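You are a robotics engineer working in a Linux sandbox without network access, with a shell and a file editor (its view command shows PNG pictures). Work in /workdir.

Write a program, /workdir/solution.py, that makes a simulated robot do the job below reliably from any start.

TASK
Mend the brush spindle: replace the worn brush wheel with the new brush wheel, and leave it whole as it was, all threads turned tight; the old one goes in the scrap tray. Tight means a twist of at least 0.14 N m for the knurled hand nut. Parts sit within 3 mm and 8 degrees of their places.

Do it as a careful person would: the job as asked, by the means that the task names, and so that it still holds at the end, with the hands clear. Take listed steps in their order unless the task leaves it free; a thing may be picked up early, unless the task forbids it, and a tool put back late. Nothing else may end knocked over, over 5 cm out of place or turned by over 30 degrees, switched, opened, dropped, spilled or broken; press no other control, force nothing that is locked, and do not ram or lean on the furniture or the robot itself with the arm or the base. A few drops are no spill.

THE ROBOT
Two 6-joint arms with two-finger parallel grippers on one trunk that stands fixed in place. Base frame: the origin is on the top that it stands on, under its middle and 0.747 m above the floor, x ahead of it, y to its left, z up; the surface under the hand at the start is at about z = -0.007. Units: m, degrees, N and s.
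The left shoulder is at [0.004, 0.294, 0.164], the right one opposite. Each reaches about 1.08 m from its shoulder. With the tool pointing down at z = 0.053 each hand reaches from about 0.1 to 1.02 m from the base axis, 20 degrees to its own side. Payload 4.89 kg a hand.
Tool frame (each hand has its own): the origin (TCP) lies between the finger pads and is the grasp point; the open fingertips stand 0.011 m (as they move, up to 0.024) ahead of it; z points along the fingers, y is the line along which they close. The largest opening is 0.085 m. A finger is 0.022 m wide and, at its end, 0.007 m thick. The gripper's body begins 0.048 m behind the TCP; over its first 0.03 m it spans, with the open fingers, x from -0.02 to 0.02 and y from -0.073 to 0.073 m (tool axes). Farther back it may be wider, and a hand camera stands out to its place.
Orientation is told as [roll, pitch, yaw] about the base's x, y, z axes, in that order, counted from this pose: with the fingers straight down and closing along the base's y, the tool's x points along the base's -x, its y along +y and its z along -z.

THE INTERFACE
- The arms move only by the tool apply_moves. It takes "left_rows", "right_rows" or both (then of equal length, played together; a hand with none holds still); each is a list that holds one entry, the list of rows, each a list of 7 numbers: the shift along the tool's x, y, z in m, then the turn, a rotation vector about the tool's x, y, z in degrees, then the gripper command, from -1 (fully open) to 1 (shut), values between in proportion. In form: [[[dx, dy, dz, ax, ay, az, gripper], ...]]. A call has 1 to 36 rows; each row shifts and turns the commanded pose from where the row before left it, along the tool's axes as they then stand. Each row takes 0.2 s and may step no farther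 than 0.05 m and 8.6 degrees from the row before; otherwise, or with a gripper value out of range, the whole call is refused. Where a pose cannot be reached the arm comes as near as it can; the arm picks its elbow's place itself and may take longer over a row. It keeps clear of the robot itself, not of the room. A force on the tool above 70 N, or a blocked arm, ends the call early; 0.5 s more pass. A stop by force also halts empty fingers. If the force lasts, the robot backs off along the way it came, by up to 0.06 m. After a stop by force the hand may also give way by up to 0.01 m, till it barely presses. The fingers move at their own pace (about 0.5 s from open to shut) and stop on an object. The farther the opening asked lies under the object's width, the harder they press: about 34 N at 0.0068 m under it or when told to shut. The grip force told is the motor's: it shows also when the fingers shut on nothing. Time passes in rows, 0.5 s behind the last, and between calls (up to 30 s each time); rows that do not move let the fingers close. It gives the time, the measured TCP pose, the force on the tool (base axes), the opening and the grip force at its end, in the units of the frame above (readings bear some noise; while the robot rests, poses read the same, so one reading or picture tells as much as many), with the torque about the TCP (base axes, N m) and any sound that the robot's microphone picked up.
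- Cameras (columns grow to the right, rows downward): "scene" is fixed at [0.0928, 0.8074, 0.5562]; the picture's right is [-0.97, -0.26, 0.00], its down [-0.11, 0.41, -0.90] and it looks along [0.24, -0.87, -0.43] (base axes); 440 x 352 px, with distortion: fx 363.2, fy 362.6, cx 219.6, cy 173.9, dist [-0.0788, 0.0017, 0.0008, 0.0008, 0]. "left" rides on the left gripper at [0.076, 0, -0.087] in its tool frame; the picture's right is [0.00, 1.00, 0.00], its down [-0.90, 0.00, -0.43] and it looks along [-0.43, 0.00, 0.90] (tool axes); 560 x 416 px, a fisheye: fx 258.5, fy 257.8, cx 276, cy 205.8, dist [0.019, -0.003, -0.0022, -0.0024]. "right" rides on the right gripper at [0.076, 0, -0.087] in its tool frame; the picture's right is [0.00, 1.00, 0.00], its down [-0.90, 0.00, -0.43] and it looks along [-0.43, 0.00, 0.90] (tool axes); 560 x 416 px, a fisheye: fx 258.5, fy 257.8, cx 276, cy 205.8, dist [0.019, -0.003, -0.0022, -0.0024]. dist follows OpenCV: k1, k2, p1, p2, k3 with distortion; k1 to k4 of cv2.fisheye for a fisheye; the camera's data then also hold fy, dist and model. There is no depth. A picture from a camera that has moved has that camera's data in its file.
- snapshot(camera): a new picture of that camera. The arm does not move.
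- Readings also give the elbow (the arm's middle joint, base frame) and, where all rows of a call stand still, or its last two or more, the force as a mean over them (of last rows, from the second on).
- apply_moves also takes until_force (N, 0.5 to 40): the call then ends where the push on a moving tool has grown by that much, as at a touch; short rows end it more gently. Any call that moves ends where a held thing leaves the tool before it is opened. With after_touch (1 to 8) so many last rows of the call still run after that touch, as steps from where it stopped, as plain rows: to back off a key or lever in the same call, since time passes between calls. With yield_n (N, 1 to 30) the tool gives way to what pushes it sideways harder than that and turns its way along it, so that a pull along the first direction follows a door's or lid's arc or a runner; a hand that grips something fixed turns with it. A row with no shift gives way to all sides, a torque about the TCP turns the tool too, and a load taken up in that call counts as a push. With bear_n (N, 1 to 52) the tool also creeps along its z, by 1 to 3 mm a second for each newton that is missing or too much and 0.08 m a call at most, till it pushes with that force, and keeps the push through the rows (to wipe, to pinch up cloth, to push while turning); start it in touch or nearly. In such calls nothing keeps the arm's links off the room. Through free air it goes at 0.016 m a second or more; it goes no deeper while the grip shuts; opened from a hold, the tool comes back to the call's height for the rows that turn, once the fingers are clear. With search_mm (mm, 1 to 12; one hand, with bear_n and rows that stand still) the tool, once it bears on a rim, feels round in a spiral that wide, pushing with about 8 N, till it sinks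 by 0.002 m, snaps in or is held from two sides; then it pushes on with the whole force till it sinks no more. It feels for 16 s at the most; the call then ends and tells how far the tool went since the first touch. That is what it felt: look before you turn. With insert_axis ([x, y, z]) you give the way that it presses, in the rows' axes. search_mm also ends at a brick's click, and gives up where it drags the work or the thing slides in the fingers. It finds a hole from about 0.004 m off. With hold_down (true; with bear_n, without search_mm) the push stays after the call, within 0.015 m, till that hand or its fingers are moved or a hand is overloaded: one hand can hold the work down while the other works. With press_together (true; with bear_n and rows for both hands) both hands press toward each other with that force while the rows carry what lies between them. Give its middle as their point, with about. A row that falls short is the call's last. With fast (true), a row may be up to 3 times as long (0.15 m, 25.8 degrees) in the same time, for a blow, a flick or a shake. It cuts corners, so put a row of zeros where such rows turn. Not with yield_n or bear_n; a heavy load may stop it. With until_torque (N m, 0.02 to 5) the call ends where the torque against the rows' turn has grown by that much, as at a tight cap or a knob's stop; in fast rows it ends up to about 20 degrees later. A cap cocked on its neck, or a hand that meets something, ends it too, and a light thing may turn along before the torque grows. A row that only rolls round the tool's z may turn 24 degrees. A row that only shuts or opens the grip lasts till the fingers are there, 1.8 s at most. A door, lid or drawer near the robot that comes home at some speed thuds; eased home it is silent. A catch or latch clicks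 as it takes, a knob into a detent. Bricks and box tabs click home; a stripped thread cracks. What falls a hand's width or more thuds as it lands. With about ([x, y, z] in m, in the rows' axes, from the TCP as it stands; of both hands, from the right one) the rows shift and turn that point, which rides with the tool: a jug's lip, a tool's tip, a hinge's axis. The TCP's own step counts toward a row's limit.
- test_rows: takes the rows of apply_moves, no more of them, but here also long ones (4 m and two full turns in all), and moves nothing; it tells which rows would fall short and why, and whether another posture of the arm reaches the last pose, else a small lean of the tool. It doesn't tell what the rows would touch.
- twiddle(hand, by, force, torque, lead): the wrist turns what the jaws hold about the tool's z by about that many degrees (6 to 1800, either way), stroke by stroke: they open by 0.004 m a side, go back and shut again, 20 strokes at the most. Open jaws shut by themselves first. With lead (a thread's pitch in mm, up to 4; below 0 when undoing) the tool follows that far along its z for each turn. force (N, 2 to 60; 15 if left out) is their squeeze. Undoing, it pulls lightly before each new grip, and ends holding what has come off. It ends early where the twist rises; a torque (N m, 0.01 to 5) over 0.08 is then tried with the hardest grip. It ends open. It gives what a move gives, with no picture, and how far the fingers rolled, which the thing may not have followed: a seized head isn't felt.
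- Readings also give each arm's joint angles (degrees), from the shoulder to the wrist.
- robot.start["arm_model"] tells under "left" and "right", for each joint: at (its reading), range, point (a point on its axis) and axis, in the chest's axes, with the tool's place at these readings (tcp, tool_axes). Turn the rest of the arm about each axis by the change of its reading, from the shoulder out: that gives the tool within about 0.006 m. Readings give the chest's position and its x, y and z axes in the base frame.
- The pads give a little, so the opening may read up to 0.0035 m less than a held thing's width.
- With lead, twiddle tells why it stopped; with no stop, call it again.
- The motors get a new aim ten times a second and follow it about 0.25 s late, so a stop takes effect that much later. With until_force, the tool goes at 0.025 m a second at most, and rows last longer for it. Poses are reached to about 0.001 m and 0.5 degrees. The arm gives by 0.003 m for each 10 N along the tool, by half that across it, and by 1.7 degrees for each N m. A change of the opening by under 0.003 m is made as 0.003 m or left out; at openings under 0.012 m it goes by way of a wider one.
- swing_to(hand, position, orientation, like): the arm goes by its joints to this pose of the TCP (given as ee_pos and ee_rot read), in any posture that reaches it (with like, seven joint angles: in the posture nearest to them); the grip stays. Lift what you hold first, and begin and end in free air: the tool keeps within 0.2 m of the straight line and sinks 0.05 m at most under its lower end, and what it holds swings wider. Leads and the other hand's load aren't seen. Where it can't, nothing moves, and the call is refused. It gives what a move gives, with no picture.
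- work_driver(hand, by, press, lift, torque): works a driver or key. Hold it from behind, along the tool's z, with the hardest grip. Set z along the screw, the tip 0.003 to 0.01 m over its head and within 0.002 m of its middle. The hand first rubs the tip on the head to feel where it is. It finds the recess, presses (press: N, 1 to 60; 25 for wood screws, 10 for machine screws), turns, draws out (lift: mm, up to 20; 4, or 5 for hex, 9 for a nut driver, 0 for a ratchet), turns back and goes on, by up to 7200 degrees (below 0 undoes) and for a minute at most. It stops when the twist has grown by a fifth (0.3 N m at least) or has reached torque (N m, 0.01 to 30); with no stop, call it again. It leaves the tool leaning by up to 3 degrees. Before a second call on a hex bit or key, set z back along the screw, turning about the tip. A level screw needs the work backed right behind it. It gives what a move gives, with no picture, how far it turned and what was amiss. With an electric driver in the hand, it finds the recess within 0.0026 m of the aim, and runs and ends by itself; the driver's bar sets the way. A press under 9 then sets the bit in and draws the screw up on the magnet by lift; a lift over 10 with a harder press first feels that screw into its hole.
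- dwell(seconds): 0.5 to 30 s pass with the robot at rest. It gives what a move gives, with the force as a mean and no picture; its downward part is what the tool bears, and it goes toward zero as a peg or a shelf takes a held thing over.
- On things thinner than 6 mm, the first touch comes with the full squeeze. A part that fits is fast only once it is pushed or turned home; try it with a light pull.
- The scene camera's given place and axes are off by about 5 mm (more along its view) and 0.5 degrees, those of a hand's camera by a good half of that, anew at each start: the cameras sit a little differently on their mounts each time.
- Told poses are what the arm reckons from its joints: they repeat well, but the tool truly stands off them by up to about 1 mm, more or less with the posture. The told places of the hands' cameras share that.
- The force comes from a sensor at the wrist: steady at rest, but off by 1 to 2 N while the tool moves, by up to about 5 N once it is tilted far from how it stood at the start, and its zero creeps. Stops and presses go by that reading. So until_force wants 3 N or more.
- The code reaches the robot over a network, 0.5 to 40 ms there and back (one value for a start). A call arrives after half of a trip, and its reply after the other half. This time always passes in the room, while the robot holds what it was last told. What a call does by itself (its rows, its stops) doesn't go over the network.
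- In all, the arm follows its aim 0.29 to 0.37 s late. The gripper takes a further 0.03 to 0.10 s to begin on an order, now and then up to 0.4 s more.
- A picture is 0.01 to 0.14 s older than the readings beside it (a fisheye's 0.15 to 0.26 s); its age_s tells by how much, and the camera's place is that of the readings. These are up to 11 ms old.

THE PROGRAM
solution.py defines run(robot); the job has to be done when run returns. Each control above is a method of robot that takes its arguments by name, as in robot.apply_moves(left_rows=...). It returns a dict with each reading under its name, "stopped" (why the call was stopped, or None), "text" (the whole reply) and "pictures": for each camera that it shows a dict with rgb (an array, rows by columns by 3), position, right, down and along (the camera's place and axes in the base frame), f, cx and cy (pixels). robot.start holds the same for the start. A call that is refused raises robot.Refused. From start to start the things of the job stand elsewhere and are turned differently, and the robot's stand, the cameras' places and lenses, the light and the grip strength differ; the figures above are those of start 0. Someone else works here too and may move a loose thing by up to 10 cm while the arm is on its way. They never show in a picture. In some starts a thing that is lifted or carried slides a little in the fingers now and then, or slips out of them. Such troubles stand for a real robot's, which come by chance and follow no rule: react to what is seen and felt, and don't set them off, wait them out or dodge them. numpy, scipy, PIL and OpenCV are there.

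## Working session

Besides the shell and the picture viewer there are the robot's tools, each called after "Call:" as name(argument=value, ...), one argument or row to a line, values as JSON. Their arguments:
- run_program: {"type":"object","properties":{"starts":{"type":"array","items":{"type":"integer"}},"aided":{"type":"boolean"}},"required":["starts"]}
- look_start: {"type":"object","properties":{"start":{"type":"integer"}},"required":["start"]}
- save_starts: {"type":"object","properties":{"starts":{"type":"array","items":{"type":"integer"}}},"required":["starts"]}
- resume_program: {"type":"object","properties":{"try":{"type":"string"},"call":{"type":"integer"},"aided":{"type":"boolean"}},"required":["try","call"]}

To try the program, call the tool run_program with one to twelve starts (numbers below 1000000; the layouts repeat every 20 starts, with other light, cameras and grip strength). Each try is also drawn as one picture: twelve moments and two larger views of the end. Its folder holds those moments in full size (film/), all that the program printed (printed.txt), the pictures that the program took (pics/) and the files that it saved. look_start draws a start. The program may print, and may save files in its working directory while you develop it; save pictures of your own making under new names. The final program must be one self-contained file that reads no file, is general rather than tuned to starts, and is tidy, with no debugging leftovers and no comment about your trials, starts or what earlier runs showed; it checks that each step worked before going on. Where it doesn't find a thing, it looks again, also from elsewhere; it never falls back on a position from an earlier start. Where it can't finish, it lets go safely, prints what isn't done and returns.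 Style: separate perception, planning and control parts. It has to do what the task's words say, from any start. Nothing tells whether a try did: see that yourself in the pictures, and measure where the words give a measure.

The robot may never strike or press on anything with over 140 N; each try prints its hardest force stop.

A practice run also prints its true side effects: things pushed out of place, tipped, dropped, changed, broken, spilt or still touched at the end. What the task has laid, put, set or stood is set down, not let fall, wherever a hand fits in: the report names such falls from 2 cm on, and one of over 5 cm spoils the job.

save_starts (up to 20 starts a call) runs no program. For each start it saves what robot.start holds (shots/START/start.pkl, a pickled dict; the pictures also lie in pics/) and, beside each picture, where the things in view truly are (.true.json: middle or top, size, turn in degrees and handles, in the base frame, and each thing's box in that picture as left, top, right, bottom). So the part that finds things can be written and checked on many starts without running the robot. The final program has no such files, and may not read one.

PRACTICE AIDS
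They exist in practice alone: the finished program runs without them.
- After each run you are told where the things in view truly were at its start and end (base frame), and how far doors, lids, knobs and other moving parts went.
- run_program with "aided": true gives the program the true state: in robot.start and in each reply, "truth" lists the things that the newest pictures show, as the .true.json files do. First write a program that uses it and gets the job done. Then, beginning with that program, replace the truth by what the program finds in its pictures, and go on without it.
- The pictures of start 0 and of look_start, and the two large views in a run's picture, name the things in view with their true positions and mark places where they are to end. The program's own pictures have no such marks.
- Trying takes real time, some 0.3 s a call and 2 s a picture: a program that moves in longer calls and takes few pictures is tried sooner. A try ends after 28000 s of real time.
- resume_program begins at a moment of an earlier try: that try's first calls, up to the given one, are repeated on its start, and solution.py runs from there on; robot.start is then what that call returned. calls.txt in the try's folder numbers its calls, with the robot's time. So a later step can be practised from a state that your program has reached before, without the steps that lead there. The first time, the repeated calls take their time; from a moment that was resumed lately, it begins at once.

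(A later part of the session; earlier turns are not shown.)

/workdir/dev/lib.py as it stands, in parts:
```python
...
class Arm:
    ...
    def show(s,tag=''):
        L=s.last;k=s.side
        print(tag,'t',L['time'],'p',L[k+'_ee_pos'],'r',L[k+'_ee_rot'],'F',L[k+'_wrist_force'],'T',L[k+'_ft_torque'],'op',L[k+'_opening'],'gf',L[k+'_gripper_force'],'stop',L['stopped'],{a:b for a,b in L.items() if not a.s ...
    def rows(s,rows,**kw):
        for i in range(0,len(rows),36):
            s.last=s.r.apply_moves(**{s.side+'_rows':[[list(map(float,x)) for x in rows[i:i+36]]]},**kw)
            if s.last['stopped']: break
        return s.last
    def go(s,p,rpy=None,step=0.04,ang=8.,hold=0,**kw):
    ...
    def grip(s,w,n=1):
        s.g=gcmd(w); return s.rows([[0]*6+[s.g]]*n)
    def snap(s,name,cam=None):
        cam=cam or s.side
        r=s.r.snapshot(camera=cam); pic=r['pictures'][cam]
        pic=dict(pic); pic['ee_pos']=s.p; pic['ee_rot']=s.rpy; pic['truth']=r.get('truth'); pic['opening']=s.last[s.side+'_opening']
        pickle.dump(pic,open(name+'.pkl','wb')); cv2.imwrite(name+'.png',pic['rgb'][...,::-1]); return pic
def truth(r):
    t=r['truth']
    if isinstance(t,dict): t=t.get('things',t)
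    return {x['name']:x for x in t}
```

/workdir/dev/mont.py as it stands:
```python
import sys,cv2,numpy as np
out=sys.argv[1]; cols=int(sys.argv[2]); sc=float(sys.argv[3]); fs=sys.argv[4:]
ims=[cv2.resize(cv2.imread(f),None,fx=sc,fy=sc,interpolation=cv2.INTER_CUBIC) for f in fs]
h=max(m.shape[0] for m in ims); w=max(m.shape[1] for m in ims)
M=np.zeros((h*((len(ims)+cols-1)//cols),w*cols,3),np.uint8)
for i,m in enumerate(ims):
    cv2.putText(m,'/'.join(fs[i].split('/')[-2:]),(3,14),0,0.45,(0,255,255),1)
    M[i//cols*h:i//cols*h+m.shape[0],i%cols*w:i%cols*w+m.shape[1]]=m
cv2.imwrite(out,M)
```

View /workdir/v/a.png

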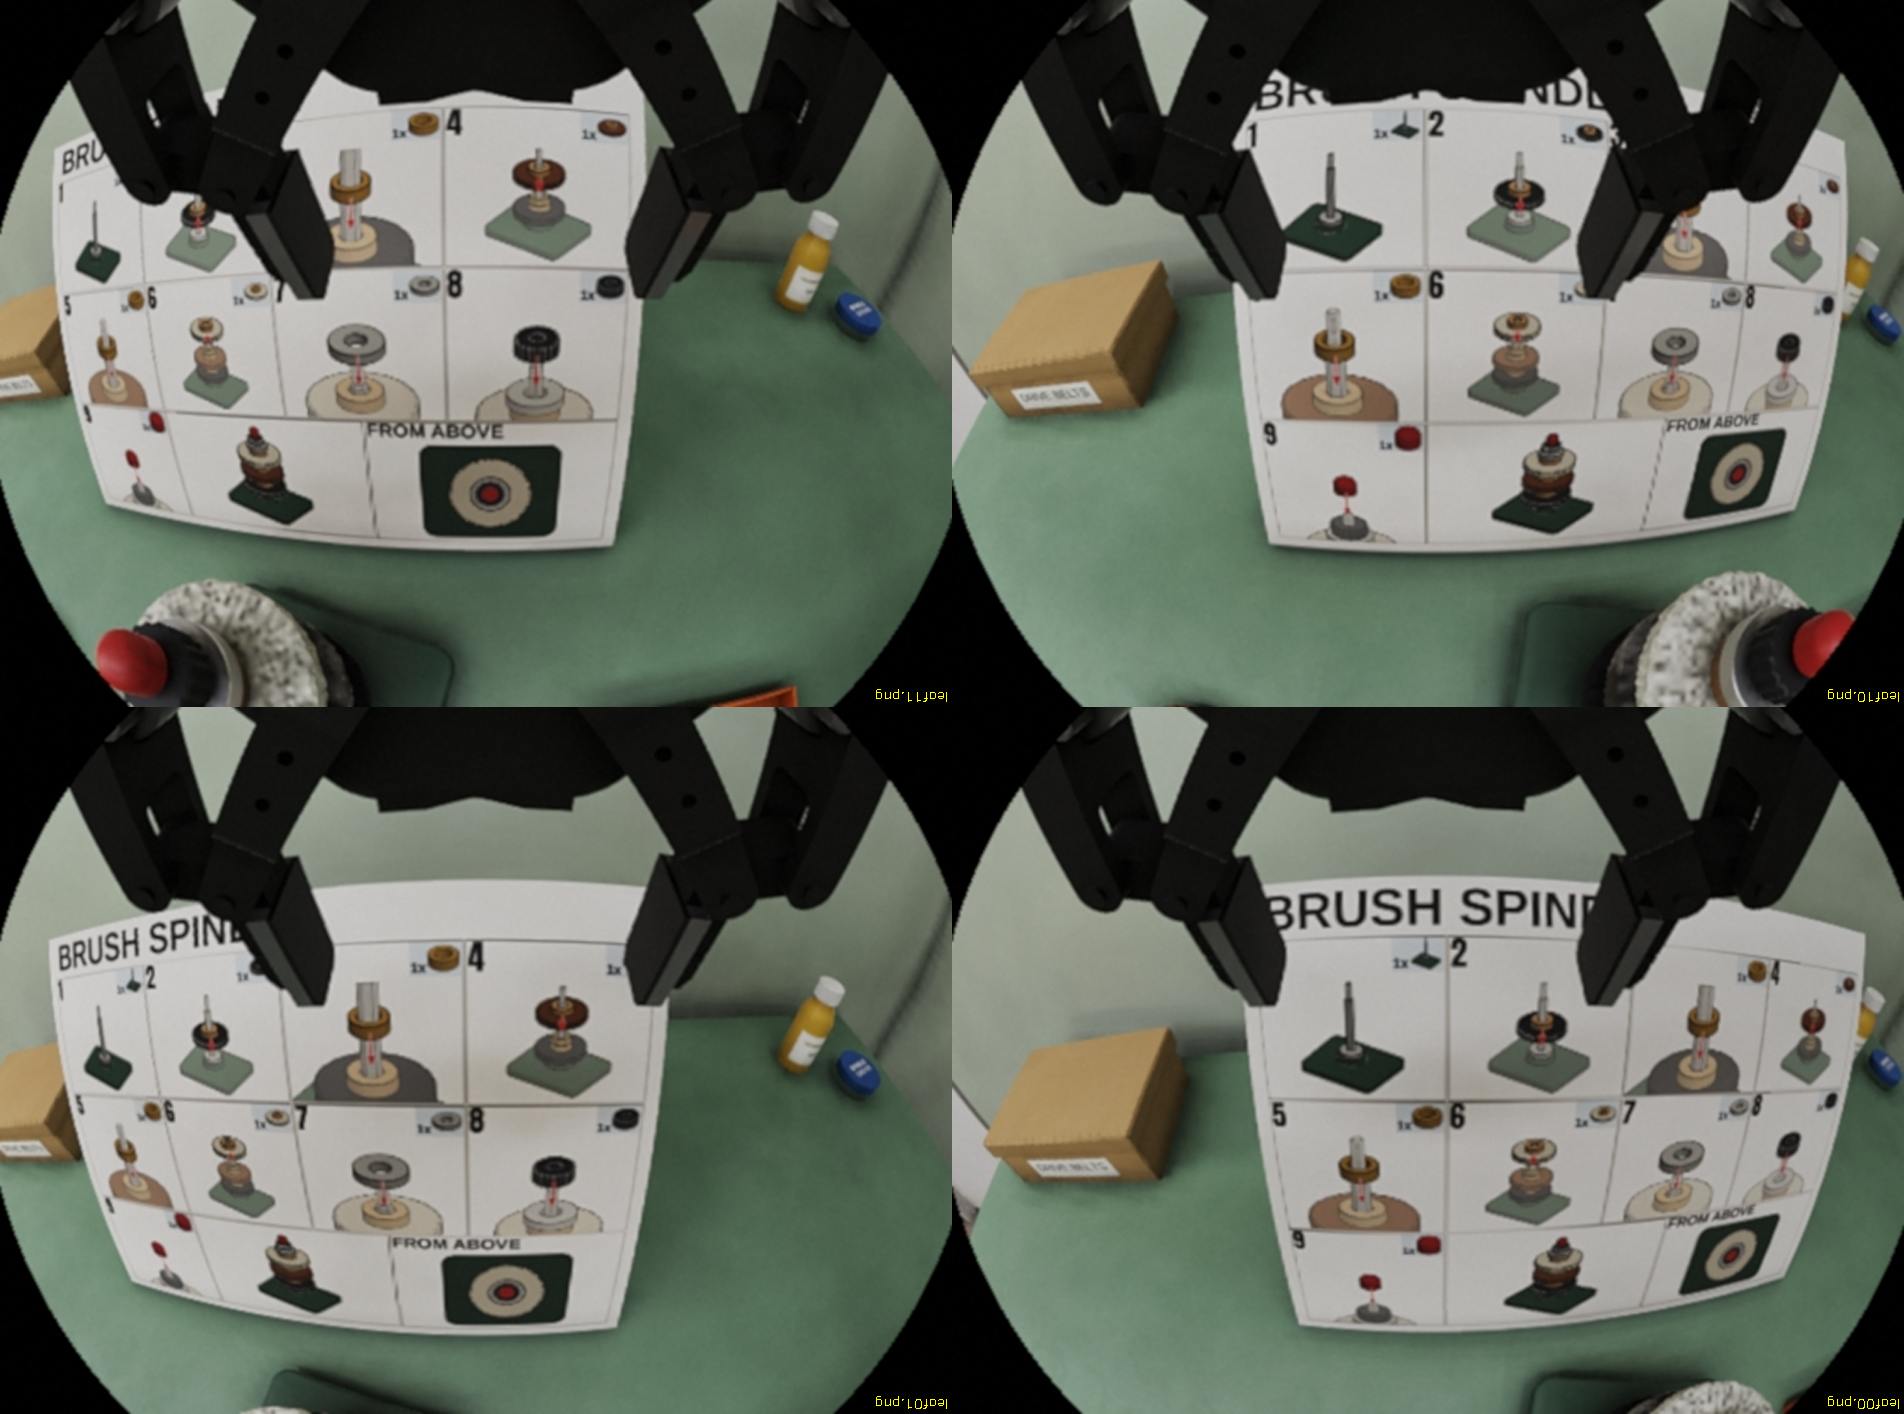

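View /workdir/v/b.png

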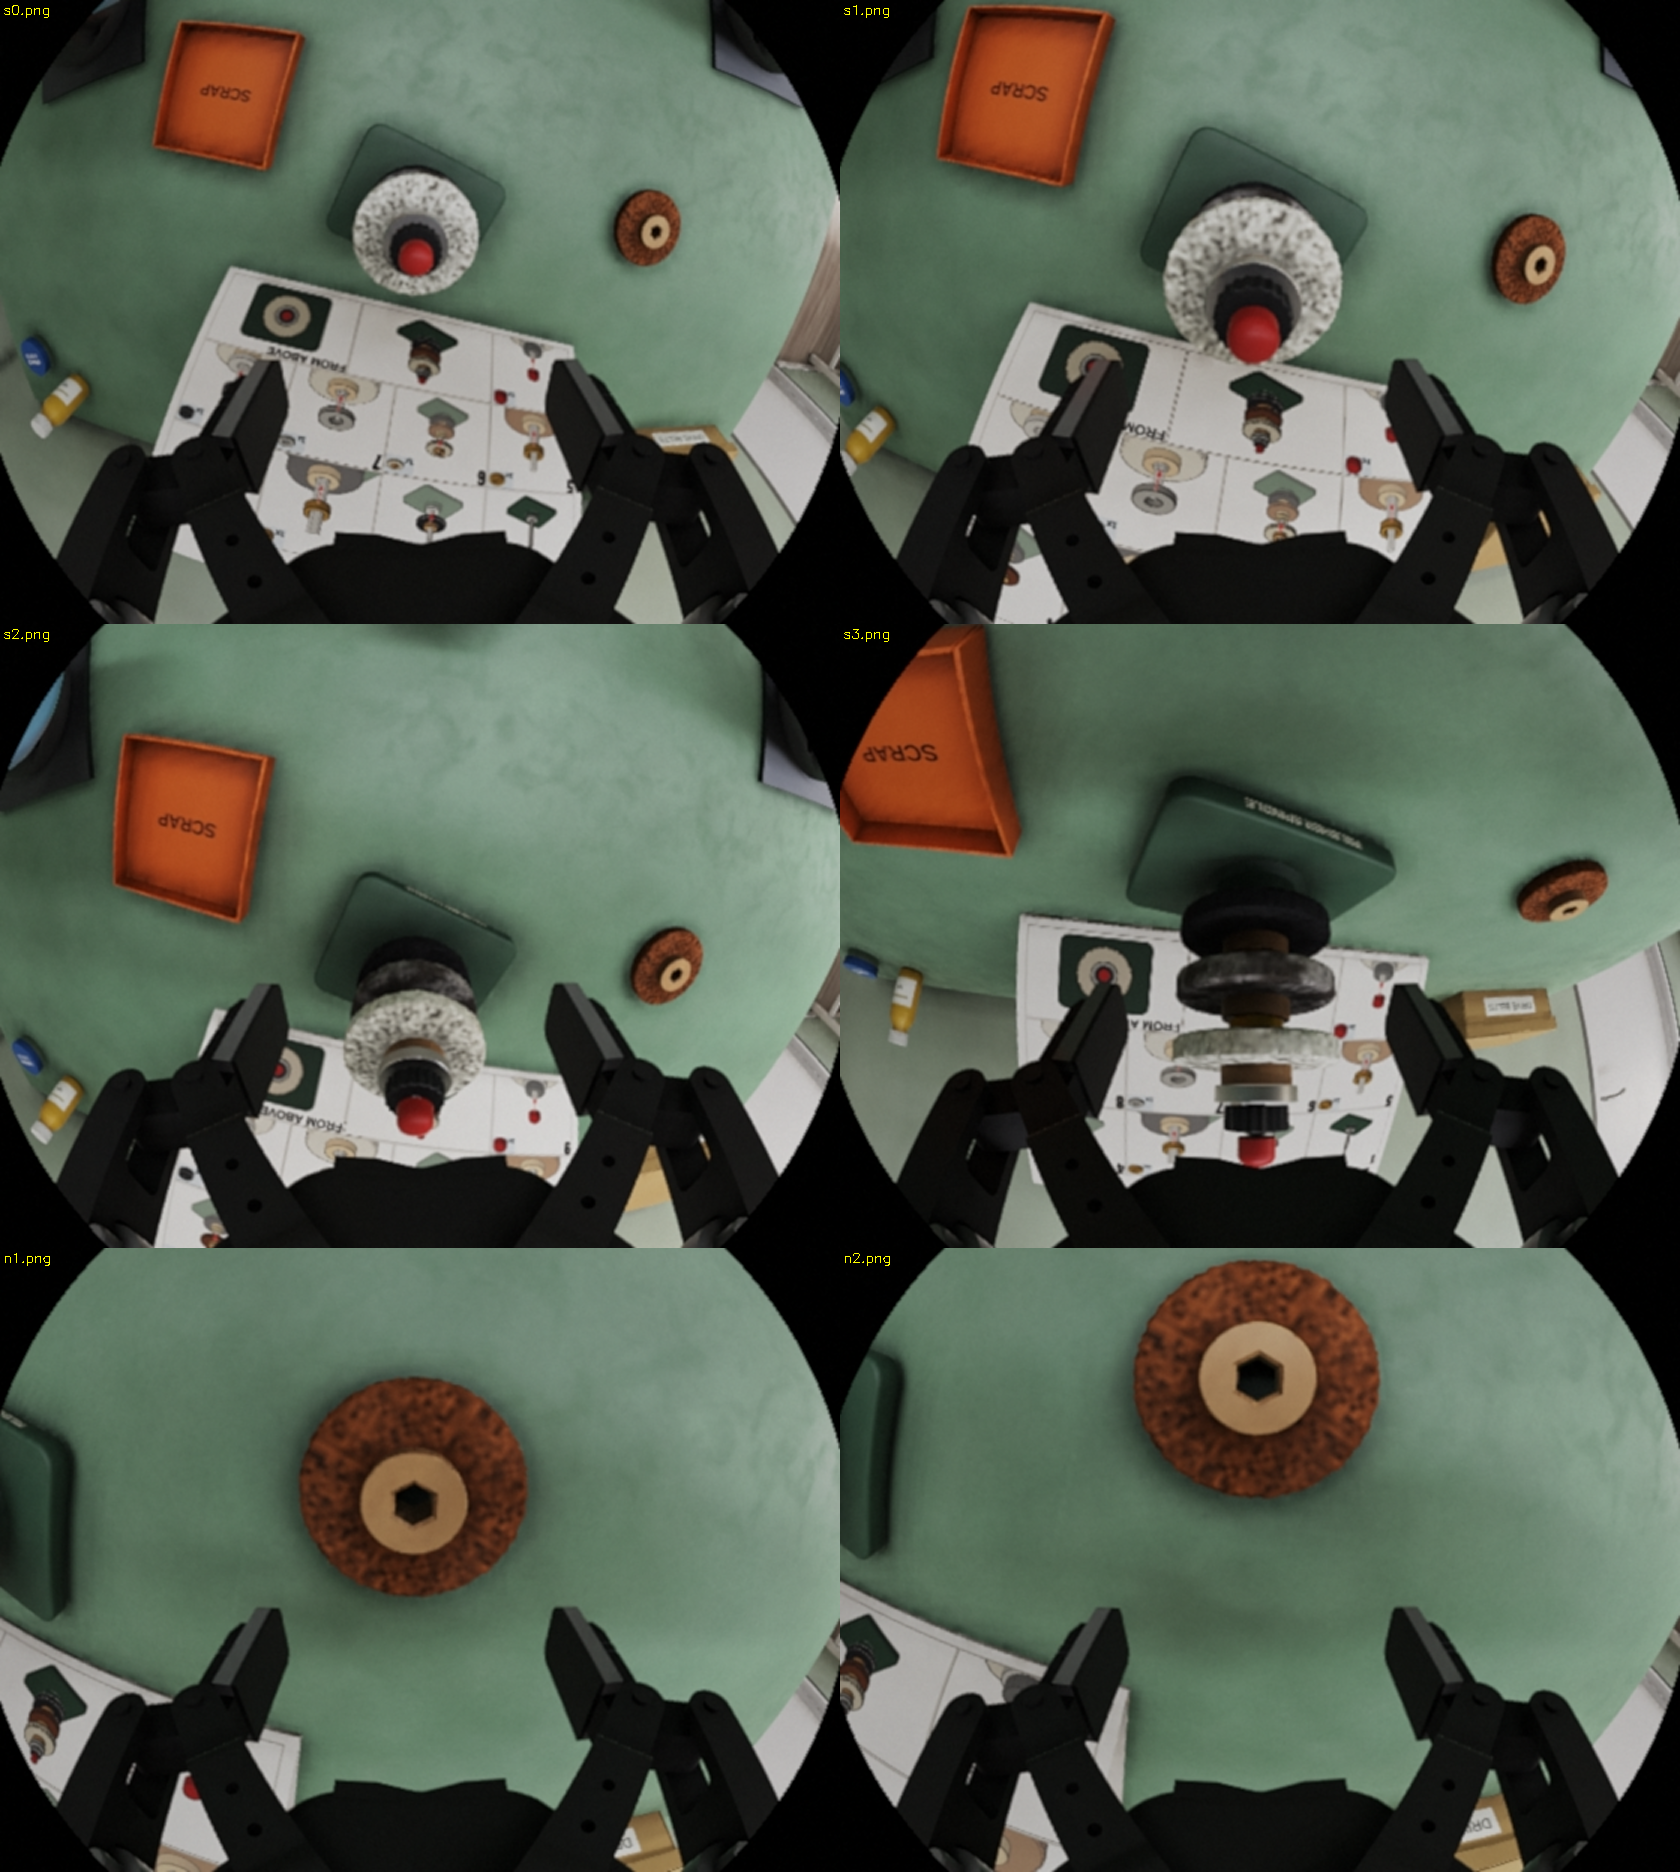

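```bash
cd /workdir; cat > dev/e2.py <<'EOF'
def run(robot):
    T=truth(robot.start)
    L=Arm(robot,'left')
    S=np.array(T['spindle stand']['centre'])
    L.go([0.25,0.15,0.3],[0,0,0])
    L.go([0.25,0.15,0.03],[0,0,0])
    for w in [0.085,0.06,0.05,0.04,0.03,0.02,0.0]:
        L.grip(w); L.snap(f'op{int(w*1000)}')
        L.go([0.25,0.15,-0.005],[0,0,0],step=0.002,until_force=4); L.show(f'touch {w}')
        L.last=robot.dwell(seconds=0.5); L.show('   dwell')
        L.go([0.25,0.15,0.025],[0,0,0])
    L.grip(0.04)
    L.go([0.25,0.15,0.23],[0,0,0])
    L.go([S[0],S[1],0.23],[0,0,0])
    L.go([S[0],S[1],0.184],[0,0,0],hold=2); L.show('atcap')
    L.go([S[0],S[1],0.184],[0,0,0],hold=2); L.show('atcap'); L.snap('c0')
    L.grip(0,3); L.show('grip'); L.snap('c1')
    for i in range(10):
        L.rows([[0,0,-0.002,0,0,0,1]]); L.show('pull')
    p=L.snap('c2'); print(p['truth'])
EOF
cat dev/lib.py dev/e2.py > solution.py; sed -i "s/if not a.startswith(('left_','right_','chest'))/if not a.startswith(('left','right','chest'))/" dev/lib.py solution.py
```

```text
(no output)
```

Call:
run_program(
  starts=[0],
  aided=true,
)

```text
start 0: the program ran to its end; ended at 59 s after 56 calls; force stops 0; side effects: bs cap is still touched; picture: runs/003_start0/film.png
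truly, at the start (base frame, m): spindle stand middle [0.351, -0.022, 0.08], turned -117.0 degrees; black brush wheel middle [0.351, -0.022, 0.049], turned -117.0 degrees; new brush wheel middle [0.365, 0.243, 0.005], turned -32.0 degrees; buffing wheel middle [0.351, -0.022, 0.121], turned -117.0 degrees; clamp flange middle [0.351, -0.022, 0.138], turned -117.0 degrees; knurled hand nut middle [0.351, -0.022, 0.15], turned -117.0 degrees; end cap middle [0.351, -0.022, 0.168], turned -117.0 degrees; worn brush wheel middle [0.351, -0.022, 0.085], turned -117.0 degrees; scrap tray inside top [0.218, -0.216, -0.003], turned -108.0 degrees; bearing oil bottle cap middle [0.612, -0.609, 0.112], turned -100.0 degrees; leaflet middle [0.559, -0.055, 0.125], turned -105.0 degrees; bearing oil bottle middle [0.612, -0.609, 0.056], turned -100.0 degrees
truly, at the end (base frame, m): spindle stand middle [0.351, -0.022, 0.08], turned -117.0 degrees; black brush wheel middle [0.351, -0.022, 0.049], turned -117.0 degrees; new brush wheel middle [0.365, 0.243, 0.005], turned -32.0 degrees; buffing wheel middle [0.351, -0.022, 0.121], turned -117.0 degrees; clamp flange middle [0.351, -0.022, 0.138], turned -117.0 degrees; knurled hand nut middle [0.351, -0.022, 0.15], turned -117.0 degrees; end cap middle [0.351, -0.022, 0.188], turned -115.0 degrees; worn brush wheel middle [0.351, -0.022, 0.085], turned -117.0 degrees; scrap tray inside top [0.218, -0.216, -0.003], turned -108.0 degrees; leaflet middle [0.559, -0.055, 0.125], turned -105.0 degrees; scrap tray middle [0.218, -0.216, 0.004], turned -108.0 degrees; bearing oil bottle cap middle [0.612, -0.609, 0.112], turned -100.0 degrees; bearing oil bottle middle [0.612, -0.609, 0.056], turned -100.0 degrees
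7] r [0.1, 0.1, 0.1] F [0.2, -0.7, -0.2] T [0.1, 0.02, -0.02] op 0.0196 gf 33.6 stop None {}
pull t 56.8 p [0.3508, -0.0218, 0.1976] r [0.1, 0.1, 0.1] F [0.1, -0.6, 0.2] T [0.09, 0.02, -0.02] op 0.0196 gf 33.2 stop None {}
pull t 57.6 p [0.3506, -0.0217, 0.1996] r [0.1, 0.0, 0.1] F [-0.2, -0.1, 0.5] T [0.03, -0.03, -0.02] op 0.0196 gf 33.9 stop None {}
pull t 58.5 p [0.3508, -0.0218, 0.2017] r [0.1, 0.0, 0.1] F [-0.3, -0.2, 0.5] T [0.03, -0.04, -0.02] op 0.0196 gf 33.8 stop None {}
pull t 59.4 p [0.3505, -0.0221, 0.2039] r [0.1, 0.1, 0.1] F [-0.3, -0.9, 0.1] T [0.13, -0.05, 0.0] op 0.0196 gf 33.8 stop None {}
[{'name': 'spindle stand', 'centre': [0.351, -0.022, 0.08], 'size': [0.15, 0.12, 0.176], 'yaw': -117.0, 'tilt': 0, 'foot_top_z': [-0.007, 0.168]}, {'name': 'black brush wheel', 'centre': [0.351, -0.022, 0.049], 'size': [0.091, 0.091, 0.025], 'yaw': -117.0, 'tilt': 0, 'foot_top_z': [0.037, 0.062]}, {'name': 'new brush wheel', 'centre': [0.365, 0.243, 0.005], 'size': [0.091, 0.091, 0.025], 'yaw': -32.0, 'tilt': 0, 'foot_top_z': [-0.007, 0.018]}, {'name': 'buffing wheel', 'centre': [0.351, -0.022, 0.121], 'size': [0.091, 0.091, 0.025], 'yaw': -117.0, 'tilt': 0, 'foot_top_z': [0.108, 0.133]}, {'name': 'clamp flange', 'centre': [0.351, -0.022, 0.138], 'size': [0.045, 0.045, 0.009], 'yaw': -117.0, 'tilt': 0, 'foot_top_z': [0.133, 0.142]}, {'name': 'knurled hand nut', 'centre': [0.351, -0.022, 0.15], 'size': [0.035, 0.035, 0.014], 'yaw': -117.0, 'tilt': 0, 'foot_top_z': [0.143, 0.157]}, {'name': 'end cap', 'centre': [0.351, -0.022, 0.188], 'size': [0.021, 0.021, 0.016], 'yaw': -115.0, 'tilt': 0, 'foot_top_z': [0.18, 0.196]}, {'name': 'worn brush wheel', 'centre': [0.351, -0.022, 0.085], 'size': [0.091, 0.091, 0.025], 'yaw': -117.0, 'tilt': 0, 'foot_top_z': [0.072, 0.097]},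 {'name': 'scrap tray inside', 'top': [0.218, -0.216, -0.003], 'size': [0.132, 0.132], 'yaw': -108.0}, {'name': 'leaflet', 'centre': [0.559, -0.055, 0.125], 'size': [0.42, 0.193, 0.265], 'yaw': -105.0, 'tilt': 0, 'foot_top_z': [-0.007, 0.258]}, {'name': 'scrap tray', 'centre': [0.218, -0.216, 0.004], 'size': [0.14, 0.14, 0.022], 'yaw': -108.0, 'tilt': 0, 'foot_top_z': [-0.007, 0.015]}, {'name': 'bearing oil bottle cap', 'centre': [0.612, -0.609, 0.112], 'size': [0.035, 0.035, 0.02], 'yaw': -100.0, 'tilt': 0, 'foot_top_z': [0.102, 0.122]}, {'name': 'bearing oil bottle', 'centre': [0.612, -0.609, 0.056], 'size': [0.048, 0.048, 0.126], 'yaw': -100.0, 'tilt': 0, 'foot_top_z': [-0.007, 0.119]}]
```

```bash
cd /workdir/runs/003_start0; cut -c1-220 printed.txt | head -30; tail -3 calls.txt | cut -c1-200; python3 ../../dev/mont.py ../../v/b.png 3 1 op85.png op40.png op0.png c0.png c1.png c2.png
```

```text
touch 0.085 t 8.8 p [0.2501, 0.149, 0.0032] r [0.0, 0.0, 0.1] F [-0.2, -0.9, 1.4] T [0.16, -0.07, -0.01] op 0.0851 gf 0.1 stop stopped in row 16 (left hand): the force on the tool changed by as much as was asked; the com
   dwell t 9.8 p [0.2501, 0.149, 0.0032] r [0.0, 0.0, 0.1] F [-0.3, -0.5, 1.0] T [0.1, -0.04, 0.01] op 0.0851 gf 0.2 stop None {}
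touch 0.06 t 14.3 p [0.25, 0.15, 0.0112] r [0.0, 0.1, 0.0] F [-0.5, -0.6, 1.2] T [0.07, -0.05, -0.01] op 0.0603 gf 0.3 stop stopped in row 10 (left hand): the force on the tool changed by as much as was asked; the comman
   dwell t 15.3 p [0.25, 0.15, 0.0112] r [0.0, 0.0, 0.0] F [-0.2, -0.5, 0.5] T [0.06, -0.03, -0.01] op 0.0603 gf 0.1 stop None {}
touch 0.05 t 19.6 p [0.25, 0.1499, 0.0133] r [0.0, 0.0, 0.0] F [0.6, -1.1, 0.7] T [0.14, 0.06, -0.01] op 0.0503 gf 0.0 stop stopped in row 8 (left hand): the force on the tool changed by as much as was asked; the command
   dwell t 20.6 p [0.25, 0.1499, 0.0133] r [-0.1, 0.0, 0.0] F [0.5, -1.1, 0.6] T [0.14, 0.06, -0.01] op 0.0503 gf 0.0 stop None {}
touch 0.04 t 24.7 p [0.2503, 0.1498, 0.015] r [0.4, 0.1, 0.0] F [-0.1, 0.0, 1.0] T [0.0, 0.02, 0.02] op 0.0403 gf 0.1 stop stopped in row 8 (left hand): the force on the tool changed by as much as was asked; the commande
   dwell t 25.7 p [0.2504, 0.1498, 0.0151] r [0.4, 0.1, 0.0] F [-0.5, -0.2, 1.1] T [0.03, -0.06, 0.02] op 0.0403 gf 0.1 stop None {}
touch 0.03 t 29.6 p [0.2495, 0.1506, 0.0159] r [-0.1, 0.0, 0.0] F [0.3, -0.4, 0.8] T [0.02, 0.0, -0.01] op 0.0303 gf 0.0 stop stopped in row 7 (left hand): the force on the tool changed by as much as was asked; the comma
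   dwell t 30.7 p [0.2494, 0.1507, 0.0159] r [-0.1, 0.0, 0.1] F [-0.4, -0.4, 0.8] T [0.03, -0.04, 0.0] op 0.0303 gf 0.1 stop None {}
touch 0.02 t 34.6 p [0.2498, 0.1499, 0.0166] r [-0.1, 0.0, 0.1] F [-0.2, -0.6, 1.1] T [0.06, -0.04, 0.01] op 0.0204 gf 0.1 stop stopped in row 7 (left hand): the force on the tool changed by as much as was asked; the com
   dwell t 35.6 p [0.2498, 0.1499, 0.0166] r [-0.1, 0.0, 0.1] F [-0.4, -0.5, 0.7] T [0.06, -0.02, 0.01] op 0.0204 gf 0.3 stop None {}
touch 0.0 t 39.6 p [0.2504, 0.15, 0.0162] r [-0.1, 0.0, -0.5] F [0.3, -0.4, 1.2] T [0.02, -0.01, 0.0] op 0.0 gf 24.4 stop stopped in row 7 (left hand): the force on the tool changed by as much as was asked; the commanded
   dwell t 40.6 p [0.2504, 0.15, 0.0162] r [-0.1, 0.0, -0.5] F [0.1, -0.4, 0.8] T [0.05, 0.01, 0.0] op 0.0 gf 24.4 stop None {}
atcap t 47.6 p [0.3515, -0.0222, 0.1851] r [-0.4, -0.1, -0.4] F [-0.2, -0.3, 0.2] T [0.05, -0.03, 0.0] op 0.04 gf 0.1 stop None {}
atcap t 48.9 p [0.3513, -0.0221, 0.1839] r [0.1, 0.1, 0.1] F [-0.3, -0.1, 0.6] T [0.0, -0.04, 0.0] op 0.04 gf 0.1 stop None {}
grip t 50.5 p [0.3512, -0.0224, 0.1842] r [0.0, 0.0, 0.0] F [0.3, -4.6, 0.0] T [-0.02, -0.04, -0.05] op 0.0196 gf 33.3 stop None {}
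pull t 51.4 p [0.3512, -0.0224, 0.1843] r [0.1, 0.0, 0.0] F [1.4, -4.4, -2.4] T [0.03, 0.0, -0.04] op 0.0196 gf 33.0 stop None {}
pull t 52.3 p [0.3512, -0.0224, 0.1843] r [0.1, 0.0, 0.0] F [2.7, -5.3, -7.7] T [-0.02, -0.01, -0.03] op 0.0196 gf 34.1 stop None {}
pull t 53.2 p [0.351, -0.0223, 0.1843] r [0.1, 0.0, 0.0] F [3.1, -5.9, -12.4] T [-0.09, -0.07, -0.05] op 0.0196 gf 33.7 stop None {}
pull t 54.1 p [0.3509, -0.0215, 0.1918] r [0.1, 0.1, 0.1] F [-0.4, -0.9, -0.2] T [0.13, -0.05, -0.01] op 0.0196 gf 33.7 stop None {'heard': 'pop'}
pull t 55.0 p [0.3508, -0.0217, 0.1937] r [0.1, 0.1, 0.1] F [0.2, -0.6, -0.4] T [0.08, 0.04, -0.01] op 0.0196 gf 33.9 stop None {}
pull t 55.9 p [0.3508, -0.0218, 0.1957] r [0.1, 0.1, 0.1] F [0.2, -0.7, -0.2] T [0.1, 0.02, -0.02] op 0.0196 gf 33.6 stop None {}
pull t 56.8 p [0.3508, -0.0218, 0.1976] r [0.1, 0.1, 0.1] F [0.1, -0.6, 0.2] T [0.09, 0.02, -0.02] op 0.0196 gf 33.2 stop None {}
pull t 57.6 p [0.3506, -0.0217, 0.1996] r [0.1, 0.0, 0.1] F [-0.2, -0.1, 0.5] T [0.03, -0.03, -0.02] op 0.0196 gf 33.9 stop None {}
pull t 58.5 p [0.3508, -0.0218, 0.2017] r [0.1, 0.0, 0.1] F [-0.3, -0.2, 0.5] T [0.03, -0.04, -0.02] op 0.0196 gf 33.8 stop None {}
pull t 59.4 p [0.3505, -0.0221, 0.2039] r [0.1, 0.1, 0.1] F [-0.3, -0.9, 0.1] T [0.13, -0.05, 0.0] op 0.0196 gf 33.8 stop None {}
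[{'name': 'spindle stand', 'centre': [0.351, -0.022, 0.08], 'size': [0.15, 0.12, 0.176], 'yaw': -117.0, 'tilt': 0, 'foot_top_z': [-0.007, 0.168]}, {'name': 'black brush wheel', 'centre': [0.351, -0.022, 0.049], 'size': [
54 58.5 s apply_moves
55 59.4 s apply_moves
56 59.5 s snapshot
```

View /workdir/v/b.png

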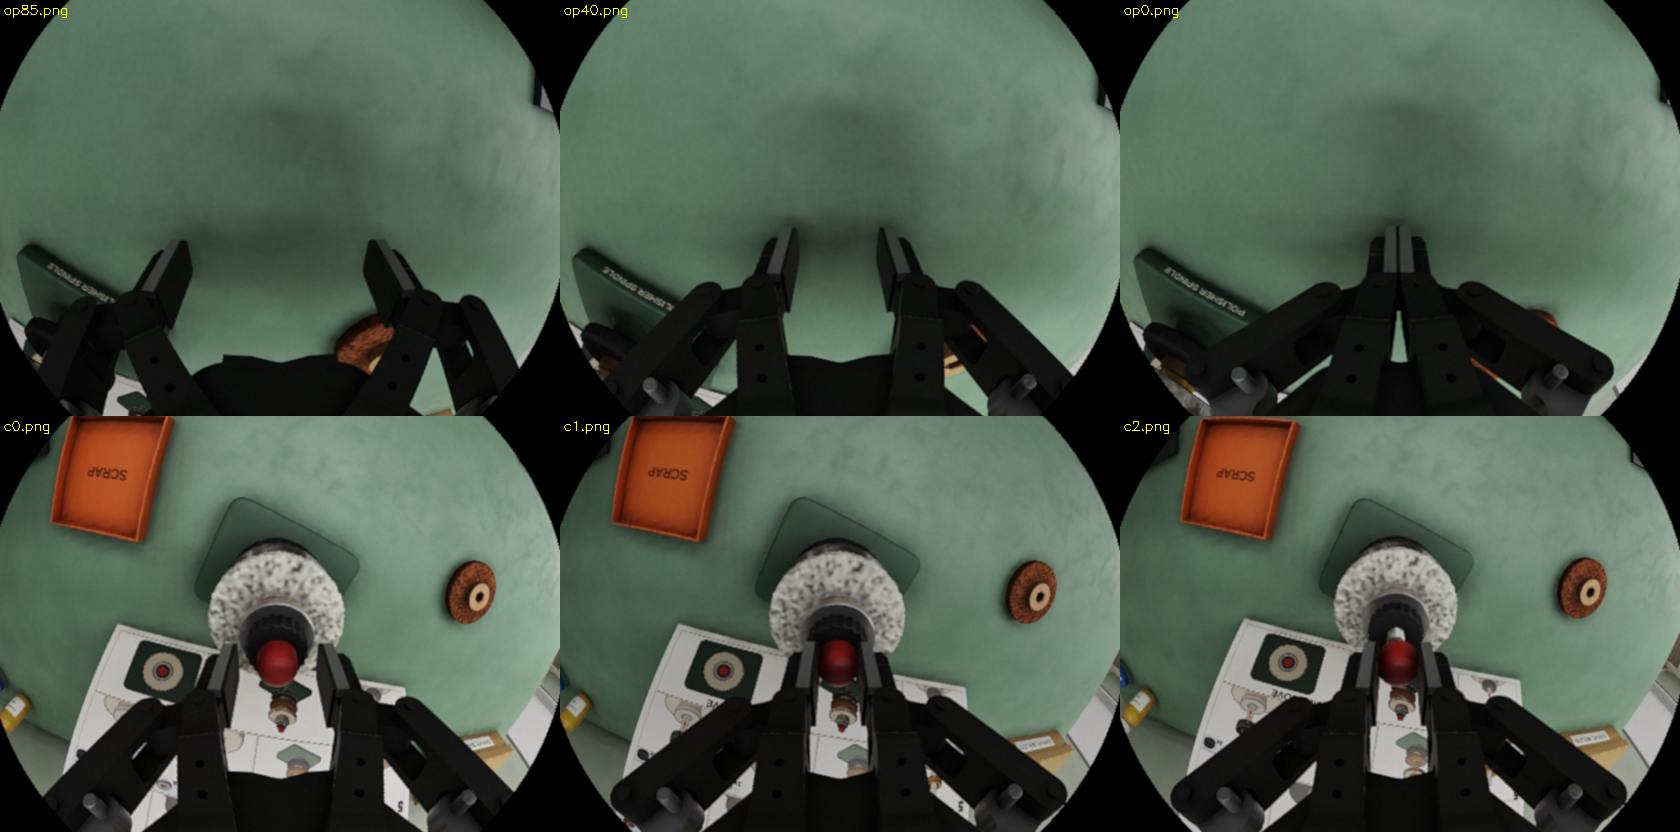

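```bash
cd /workdir; grep -m1 touch runs/003_start0/printed.txt | cut -c130-; cat > dev/e3.py <<'EOF'
def tr(r,*names):
    T=truth(r)
    for n in T:
        if any(k in n for k in names): print('    ',n,T[n].get('centre'),T[n].get('yaw'),T[n].get('tilt'),T[n].get('size'))
def run(robot):
    L=Arm(robot,'left')
    S=np.array([0.351,-0.0224])
    L.go([S[0],S[1],0.23],[0,0,0])
    L.go([0.25,0.12,0.23],[0,0,0])
    L.go([0.25,0.12,0.03],[0,0,0])
    L.go([0.25,0.12,0.0],[0,0,0],step=0.002,until_force=4); L.show('set')
    L.grip(0.05)
    L.go([0.25,0.12,0.07],[0,0,0]); tr(L.snap('capdown'),'end cap')
    L.go([0.25,0.12,0.23],[0,0,0])
    L.go([S[0],S[1],0.23],[0,0,0]); L.snap('n0')
    L.go([S[0],S[1],0.19],[0,0,0]); L.snap('n1')
    L.go([S[0],S[1],0.168],[0,0,0]); L.snap('n2'); L.show()
    for i in range(5):
        L.last=robot.twiddle(hand='left',by=-360,force=30,lead=-1.5); L.show('tw')
        if i==0: print(L.last['text'])
        tr(L.snap(f'tw{i}'),'nut','stand')
        if L.last['left_gripper_force']>5: break
EOF
cat dev/lib.py dev/e3.py > solution.py
```

```text
opped in row 16 (left hand): the force on the tool changed by as much as was asked; the commanded pose now lies on the row's line, as far along as the tool got {'stopped in row 16 (left hand)': "the force on the tool changed by as much as was asked; the commanded pose now lies on the row's line, as far along as the tool got"}
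```

Call:
resume_program(
  try="003_start0",
  call=56,
  aided=true,
)

```text
start 0: the program ran to its end; ended at 283 s after 24 calls; force stops 0; side effects: none; picture: runs/004_start0/film.png
truly, at the start (base frame, m): spindle stand middle [0.351, -0.022, 0.08], turned -117.0 degrees; black brush wheel middle [0.351, -0.022, 0.049], turned -117.0 degrees; new brush wheel middle [0.365, 0.243, 0.005], turned -32.0 degrees; buffing wheel middle [0.351, -0.022, 0.121], turned -117.0 degrees; clamp flange middle [0.351, -0.022, 0.138], turned -117.0 degrees; knurled hand nut middle [0.351, -0.022, 0.15], turned -117.0 degrees; end cap middle [0.351, -0.022, 0.168], turned -117.0 degrees; worn brush wheel middle [0.351, -0.022, 0.085], turned -117.0 degrees; scrap tray inside top [0.218, -0.216, -0.003], turned -108.0 degrees; bearing oil bottle cap middle [0.612, -0.609, 0.112], turned -100.0 degrees; leaflet middle [0.559, -0.055, 0.125], turned -105.0 degrees; bearing oil bottle middle [0.612, -0.609, 0.056], turned -100.0 degrees
truly, at the end (base frame, m): spindle stand middle [0.351, -0.022, 0.08], turned -117.0 degrees; black brush wheel middle [0.351, -0.022, 0.049], turned -117.0 degrees; new brush wheel middle [0.365, 0.243, 0.005], turned -32.0 degrees; buffing wheel middle [0.351, -0.022, 0.121], turned -117.0 degrees; clamp flange middle [0.351, -0.022, 0.138], turned -117.0 degrees; knurled hand nut middle [0.351, -0.022, 0.158], turned -114.0 degrees; end cap middle [0.251, 0.12, 0.001], turned -115.0 degrees; worn brush wheel middle [0.351, -0.022, 0.085], turned -117.0 degrees; scrap tray inside top [0.218, -0.216, -0.003], turned -108.0 degrees; leaflet middle [0.559, -0.055, 0.125], turned -105.0 degrees; scrap tray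 middle [0.218, -0.216, 0.004], turned -108.0 degrees; bearing oil bottle cap middle [0.612, -0.609, 0.112], turned -100.0 degrees; bearing oil bottle middle [0.612, -0.609, 0.056], turned -100.0 degrees
021, 0.021, 0.016]
 t 73.8 p [0.3511, -0.0219, 0.169] r [0.3, 0.0, -0.4] F [0.2, -0.8, 1.0] T [0.11, 0.03, 0.02] op 0.0496 gf 0.1 stop None {}
tw t 121.5 p [0.3504, -0.0225, 0.1701] r [-0.3, 0.6, -1.1] F [0.2, -0.5, 0.6] T [0.08, 0.03, 0.0] op 0.0511 gf 0.1 stop None {'fingers rolled': -360.0, 'strokes': 5}
time: 121.5
left_ee_pos: [0.3504, -0.0225, 0.1701]
left_ee_rot: [-0.3, 0.6, -1.1]
left_wrist_force: [0.2, -0.5, 0.6]
left_mean force: [0.27, -0.53, 0.67]
left_ft_torque: [0.08, 0.03, 0.0]
left_opening: 0.0511
left_gripper_force: 0.1
left_joint angles: [41.8, 8.2, 0.0, 107.9, 115.7, 89.4, 40.7]
left_elbow: [0.1, 0.3749, 0.5849]
right_ee_pos: [0.54, -0.368, 0.366]
right_ee_rot: [0.0, 0.1, 0.0]
right_wrist_force: [0.0, 0.2, -0.6]
right_mean force: [0.01, 0.05, -0.28]
right_ft_torque: [-0.03, 0.01, 0.0]
right_opening: 0.0851
right_gripper_force: 0.0
right_joint angles: [-9.9, -3.7, 0.0, 90.8, 87.0, 90.0, -9.9]
right_elbow: [0.034, -0.4079, 0.588]
chest position: [0.0001, -0.0002, 0.1638]
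chest axes: [[1.0, 0.0, 0.0], [0.0, 1.0, 0.0], [0.0, 0.0, 1.0]]
fingers rolled: -360.0
strokes: 5
     spindle stand [0.351, -0.022, 0.08] -117.0 0 [0.15, 0.12, 0.176]
     knurled hand nut [0.351, -0.022, 0.152] -117.0 0 [0.035, 0.035, 0.014]
tw t 161.7 p [0.3509, -0.0225, 0.1714] r [-0.5, 0.4, -1.3] F [-0.4, -0.3, 0.5] T [0.07, -0.06, 0.02] op 0.0511 gf 0.0 stop None {'fingers rolled': -360.0, 'strokes': 4}
     spindle stand [0.351, -0.022, 0.08] -117.0 0 [0.15, 0.12, 0.176]
     knurled hand nut [0.351, -0.022, 0.153] -116.0 0 [0.035, 0.035, 0.014]
tw t 202.2 p [0.3508, -0.0222, 0.1727] r [-0.6, 0.3, -1.0] F [0.0, -0.2, 0.6] T [0.04, -0.01, 0.0] op 0.0511 gf 0.0 stop None {'fingers rolled': -360.0, 'strokes': 4}
     spindle stand [0.351, -0.022, 0.08] -117.0 0 [0.15, 0.12, 0.176]
     knurled hand nut [0.351, -0.022, 0.155] -115.0 0 [0.035, 0.035, 0.014]
tw t 242.4 p [0.351, -0.0221, 0.1747] r [-0.6, 0.2, -0.9] F [0.1, -0.2, 0.0] T [0.01, -0.01, -0.02] op 0.0511 gf 0.0 stop None {'fingers rolled': -360.0, 'strokes': 4}
     spindle stand [0.351, -0.022, 0.08] -117.0 0 [0.15, 0.12, 0.176]
     knurled hand nut [0.351, -0.022, 0.156] -115.0 0 [0.035, 0.035, 0.014]
tw t 282.9 p [0.3517, -0.0223, 0.1762] r [-0.7, 0.2, -1.0] F [0.3, -0.2, 0.3] T [0.03, 0.03, 0.0] op 0.0511 gf 0.1 stop None {'fingers rolled': -360.0, 'strokes': 4}
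     spindle stand [0.351, -0.022, 0.08] -117.0 0 [0.15, 0.12, 0.176]
     knurled hand nut [0.351, -0.022, 0.158] -114.0 0 [0.035, 0.035, 0.014]
```

```bash
cd /workdir; tail -2 runs/004_start0/calls.txt; cat >> dev/lib.py <<'EOF'
def tr(r,*names):
    T=truth(r)
    for n in T:
        if any(k in n for k in names): print('    ',n,T[n].get('centre'),T[n].get('yaw'),T[n].get('tilt'),T[n].get('size'))
EOF
sed -i "s/'stop',L\['stopped'\],/'stop',str(L['stopped'])[:90],/; s/('left','right','chest')/('left','right','chest','stopped')/" dev/lib.py
cat > dev/e4.py <<'EOF'
def run(robot):
    L=Arm(robot,'left')
    S=np.array([0.351,-0.0224])
    for i in range(12):
        L.last=robot.twiddle(hand='left',by=-360,force=30,lead=-1.5); L.show('tw')
        tr(L.snap(f'tw{i}'),'nut')
        if L.last['left_gripper_force']>5: break
    print(L.last['text'][-400:])
    L.g=1
    L.go([S[0],S[1],0.21],[0,0,0],step=0.004,until_force=8); L.show(); tr(L.snap('up'),'nut')
    L.go([S[0],S[1],0.23],[0,0,0]); L.snap('up2')
    L.go([0.25,0.18,0.23],[0,0,0])
    L.go([0.25,0.18,0.03],[0,0,0]); L.snap('nutheld')
    L.go([0.25,0.18,0.0],[0,0,0],step=0.002,until_force=4); L.show('set')
    L.grip(0.06)
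    L.go([0.25,0.18,0.07],[0,0,0]); tr(L.snap('nutdown'),'nut')
    L.go([0.25,0.18,0.23],[0,0,0])
    L.go([S[0],S[1],0.23],[0,0,0]); L.snap('f0')
    L.go([S[0],S[1],0.19],[0,0,0]); L.snap('f1')
    L.go([S[0],S[1],0.152],[0,0,0]); L.snap('f2'); L.show()
    L.grip(0); L.show('flange')
    L.go([S[0],S[1],0.21],[0,0,0],step=0.004,until_force=8); L.show(); tr(L.snap('f3'),'flange')
    L.go([0.25,0.26,0.23],[0,0,0])
    L.go([0.25,0.26,0.03],[0,0,0]); L.snap('flangeheld')
    L.go([0.25,0.26,0.0],[0,0,0],step=0.002,until_force=4); L.show('set')
    L.grip(0.06)
    L.go([0.25,0.26,0.07],[0,0,0]); tr(L.snap('flangedown'),'flange')
    L.go([0.25,0.18,0.23],[0,0,0])
    L.go([S[0],S[1],0.23],[0,0,0]); L.snap('b0')
    L.go([S[0],S[1],0.19],[0,0,0]); L.snap('b1')
    L.go([S[0],S[1],0.12],[0,0,0],step=0.004,until_force=4); L.show('disc top'); L.snap('b2')
    L.go([S[0],S[1],L.p[2]+0.005],[0,0,0]); L.grip(0); L.show('buff'); L.snap('b3')
    L.go([S[0],S[1],0.225],[0,0,0],step=0.004,until_force=8); L.show(); tr(L.snap('b4'),'buff','spacer')
    L.go([0.17,0.05,0.23],[0,0,0])
    L.go([0.17,0.05,0.05],[0,0,0]); L.snap('buffheld')
    L.go([0.17,0.05,0.0],[0,0,0],step=0.002,until_force=4); L.show('set')
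    L.grip(0.06)
    L.go([0.17,0.05,0.07],[0,0,0]); tr(L.snap('buffdown'),'buff')
    L.go([0.2,0.05,0.23],[0,0,0])
    L.go([S[0],S[1],0.23],[0,0,0]); tr(L.snap('s0'),'')
    L.go([S[0],S[1],0.19],[0,0,0]); L.snap('s1'); L.grip(0.05)
    L.go([S[0],S[1],0.09],[0,0,0],step=0.004,until_force=4); L.show('deep'); L.snap('s2'); L.snap('s2s','scene')
EOF
cat dev/lib.py dev/e4.py > solution.py
```

```text
79 282.9 s twiddle
80 282.9 s snapshot
```

Call:
resume_program(
  try="004_start0",
  call=80,
  aided=true,
)

```text
start 0: the program ran to its end; ended at 388 s after 58 calls; force stops 0; side effects: bs stand is still touched; picture: runs/005_start0/film.png
truly, at the start (base frame, m): spindle stand middle [0.351, -0.022, 0.08], turned -117.0 degrees; black brush wheel middle [0.351, -0.022, 0.049], turned -117.0 degrees; new brush wheel middle [0.365, 0.243, 0.005], turned -32.0 degrees; buffing wheel middle [0.351, -0.022, 0.121], turned -117.0 degrees; clamp flange middle [0.351, -0.022, 0.138], turned -117.0 degrees; knurled hand nut middle [0.351, -0.022, 0.15], turned -117.0 degrees; end cap middle [0.351, -0.022, 0.168], turned -117.0 degrees; worn brush wheel middle [0.351, -0.022, 0.085], turned -117.0 degrees; scrap tray inside top [0.218, -0.216, -0.003], turned -108.0 degrees; bearing oil bottle cap middle [0.612, -0.609, 0.112], turned -100.0 degrees; leaflet middle [0.559, -0.055, 0.125], turned -105.0 degrees; bearing oil bottle middle [0.612, -0.609, 0.056], turned -100.0 degrees
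truly, at the end (base frame, m): spindle stand middle [0.351, -0.022, 0.08], turned -117.0 degrees; black brush wheel middle [0.351, -0.022, 0.049], turned -117.0 degrees; new brush wheel middle [0.365, 0.243, 0.005], turned -32.0 degrees; brass spacer middle [0.351, -0.022, 0.103], turned -117.0 degrees; buffing wheel middle [0.169, 0.05, 0.005], turned -118.0 degrees; clamp flange middle [0.251, 0.26, -0.003], turned -117.0 degrees; knurled hand nut middle [0.25, 0.18, 0.0], turned -112.0 degrees; end cap middle [0.251, 0.12, 0.001], turned -115.0 degrees; worn brush wheel middle [0.351, -0.022, 0.085], turned -117.0 degrees; scrap tray inside top [0.218, -0.216, -0.003], turned -108.0 degrees; leaflet middle [0.559, -0.055, 0.125], turned -105.0 degrees; scrap tray middle [0.218, -0.216, 0.004], turned -108.0 degrees; bearing oil bottle cap middle [0.612, -0.609, 0.112], turned -100.0 degrees; bearing oil bottle middle [0.612, -0.609, 0.056], turned -100.0 degrees
T [0.02, 0.12, 0.02] op 0.0448 gf 34.0 stop None {}
 t 343.4 p [0.3509, -0.0222, 0.2089] r [0.1, 0.0, 0.1] F [0.6, -0.4, -1.1] T [0.05, 0.1, 0.01] op 0.0448 gf 33.4 stop None {}
     clamp flange [0.351, -0.022, 0.194] -117.0 0 [0.045, 0.045, 0.009]
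set t 351.3 p [0.25, 0.2602, 0.0297] r [-0.1, 0.0, -0.4] F [0.0, -0.6, 0.0] T [0.09, 0.0, 0.02] op 0.0448 gf 33.4 stop None {}
     clamp flange [0.251, 0.26, -0.003] -117.0 0 [0.045, 0.045, 0.009]
disc top t 361.6 p [0.3511, -0.0224, 0.1415] r [-0.2, 0.1, -0.4] F [0.4, -0.3, 1.5] T [0.06, 0.07, 0.01] op 0.0599 gf 0.4 stop stopped in row 15 (left hand): the force on the tool changed by as much as was asked; the  {}
buff t 364.3 p [0.351, -0.0223, 0.1462] r [0.4, -0.1, 0.1] F [0.6, -1.1, -0.3] T [0.14, 0.05, -0.01] op 0.0385 gf 33.7 stop None {}
 t 369.1 p [0.3507, -0.0222, 0.2246] r [-0.1, -0.2, 0.1] F [0.6, -0.4, -0.5] T [0.06, 0.09, -0.01] op 0.0385 gf 34.1 stop None {}
     buffing wheel [0.35, -0.022, 0.2] -117.0 0 [0.091, 0.091, 0.025]
set t 375.6 p [0.1689, 0.0496, 0.0305] r [0.0, 0.3, -0.2] F [-0.1, -0.6, 0.7] T [0.06, -0.05, 0.01] op 0.0385 gf 33.7 stop stopped in row 13 (left hand): the force on the tool changed by as much as was asked; the  {}
     buffing wheel [0.169, 0.05, 0.005] -118.0 0 [0.091, 0.091, 0.025]
     spindle stand [0.351, -0.022, 0.08] -117.0 0 [0.15, 0.12, 0.176]
     black brush wheel [0.351, -0.022, 0.049] -117.0 0 [0.091, 0.091, 0.025]
     new brush wheel [0.365, 0.243, 0.005] -32.0 0 [0.091, 0.091, 0.025]
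     brass spacer [0.351, -0.022, 0.103] -117.0 0 [0.031, 0.031, 0.011]
     buffing wheel [0.169, 0.05, 0.005] -118.0 0 [0.091, 0.091, 0.025]
     clamp flange [0.251, 0.26, -0.003] -117.0 0 [0.045, 0.045, 0.009]
     knurled hand nut [0.25, 0.18, 0.0] -112.0 0 [0.035, 0.035, 0.014]
     end cap [0.251, 0.12, 0.001] -115.0 0 [0.021, 0.021, 0.016]
     worn brush wheel [0.351, -0.022, 0.085] -117.0 0 [0.091, 0.091, 0.025]
     scrap tray inside None -108.0 None [0.132, 0.132]
     leaflet [0.559, -0.055, 0.125] -105.0 0 [0.42, 0.193, 0.265]
     scrap tray [0.218, -0.216, 0.004] -108.0 0 [0.14, 0.14, 0.022]
     bearing oil bottle cap [0.612, -0.609, 0.112] -100.0 0 [0.035, 0.035, 0.02]
     bearing oil bottle [0.612, -0.609, 0.056] -100.0 0 [0.048, 0.048, 0.126]
deep t 387.8 p [0.3507, -0.0223, 0.1197] r [-0.3, -0.2, 0.3] F [0.0, -0.1, 1.1] T [0.07, 0.03, 0.01] op 0.0503 gf 0.0 stop stopped in row 20 (left hand): the force on the tool changed by as much as was asked; the  {}
```

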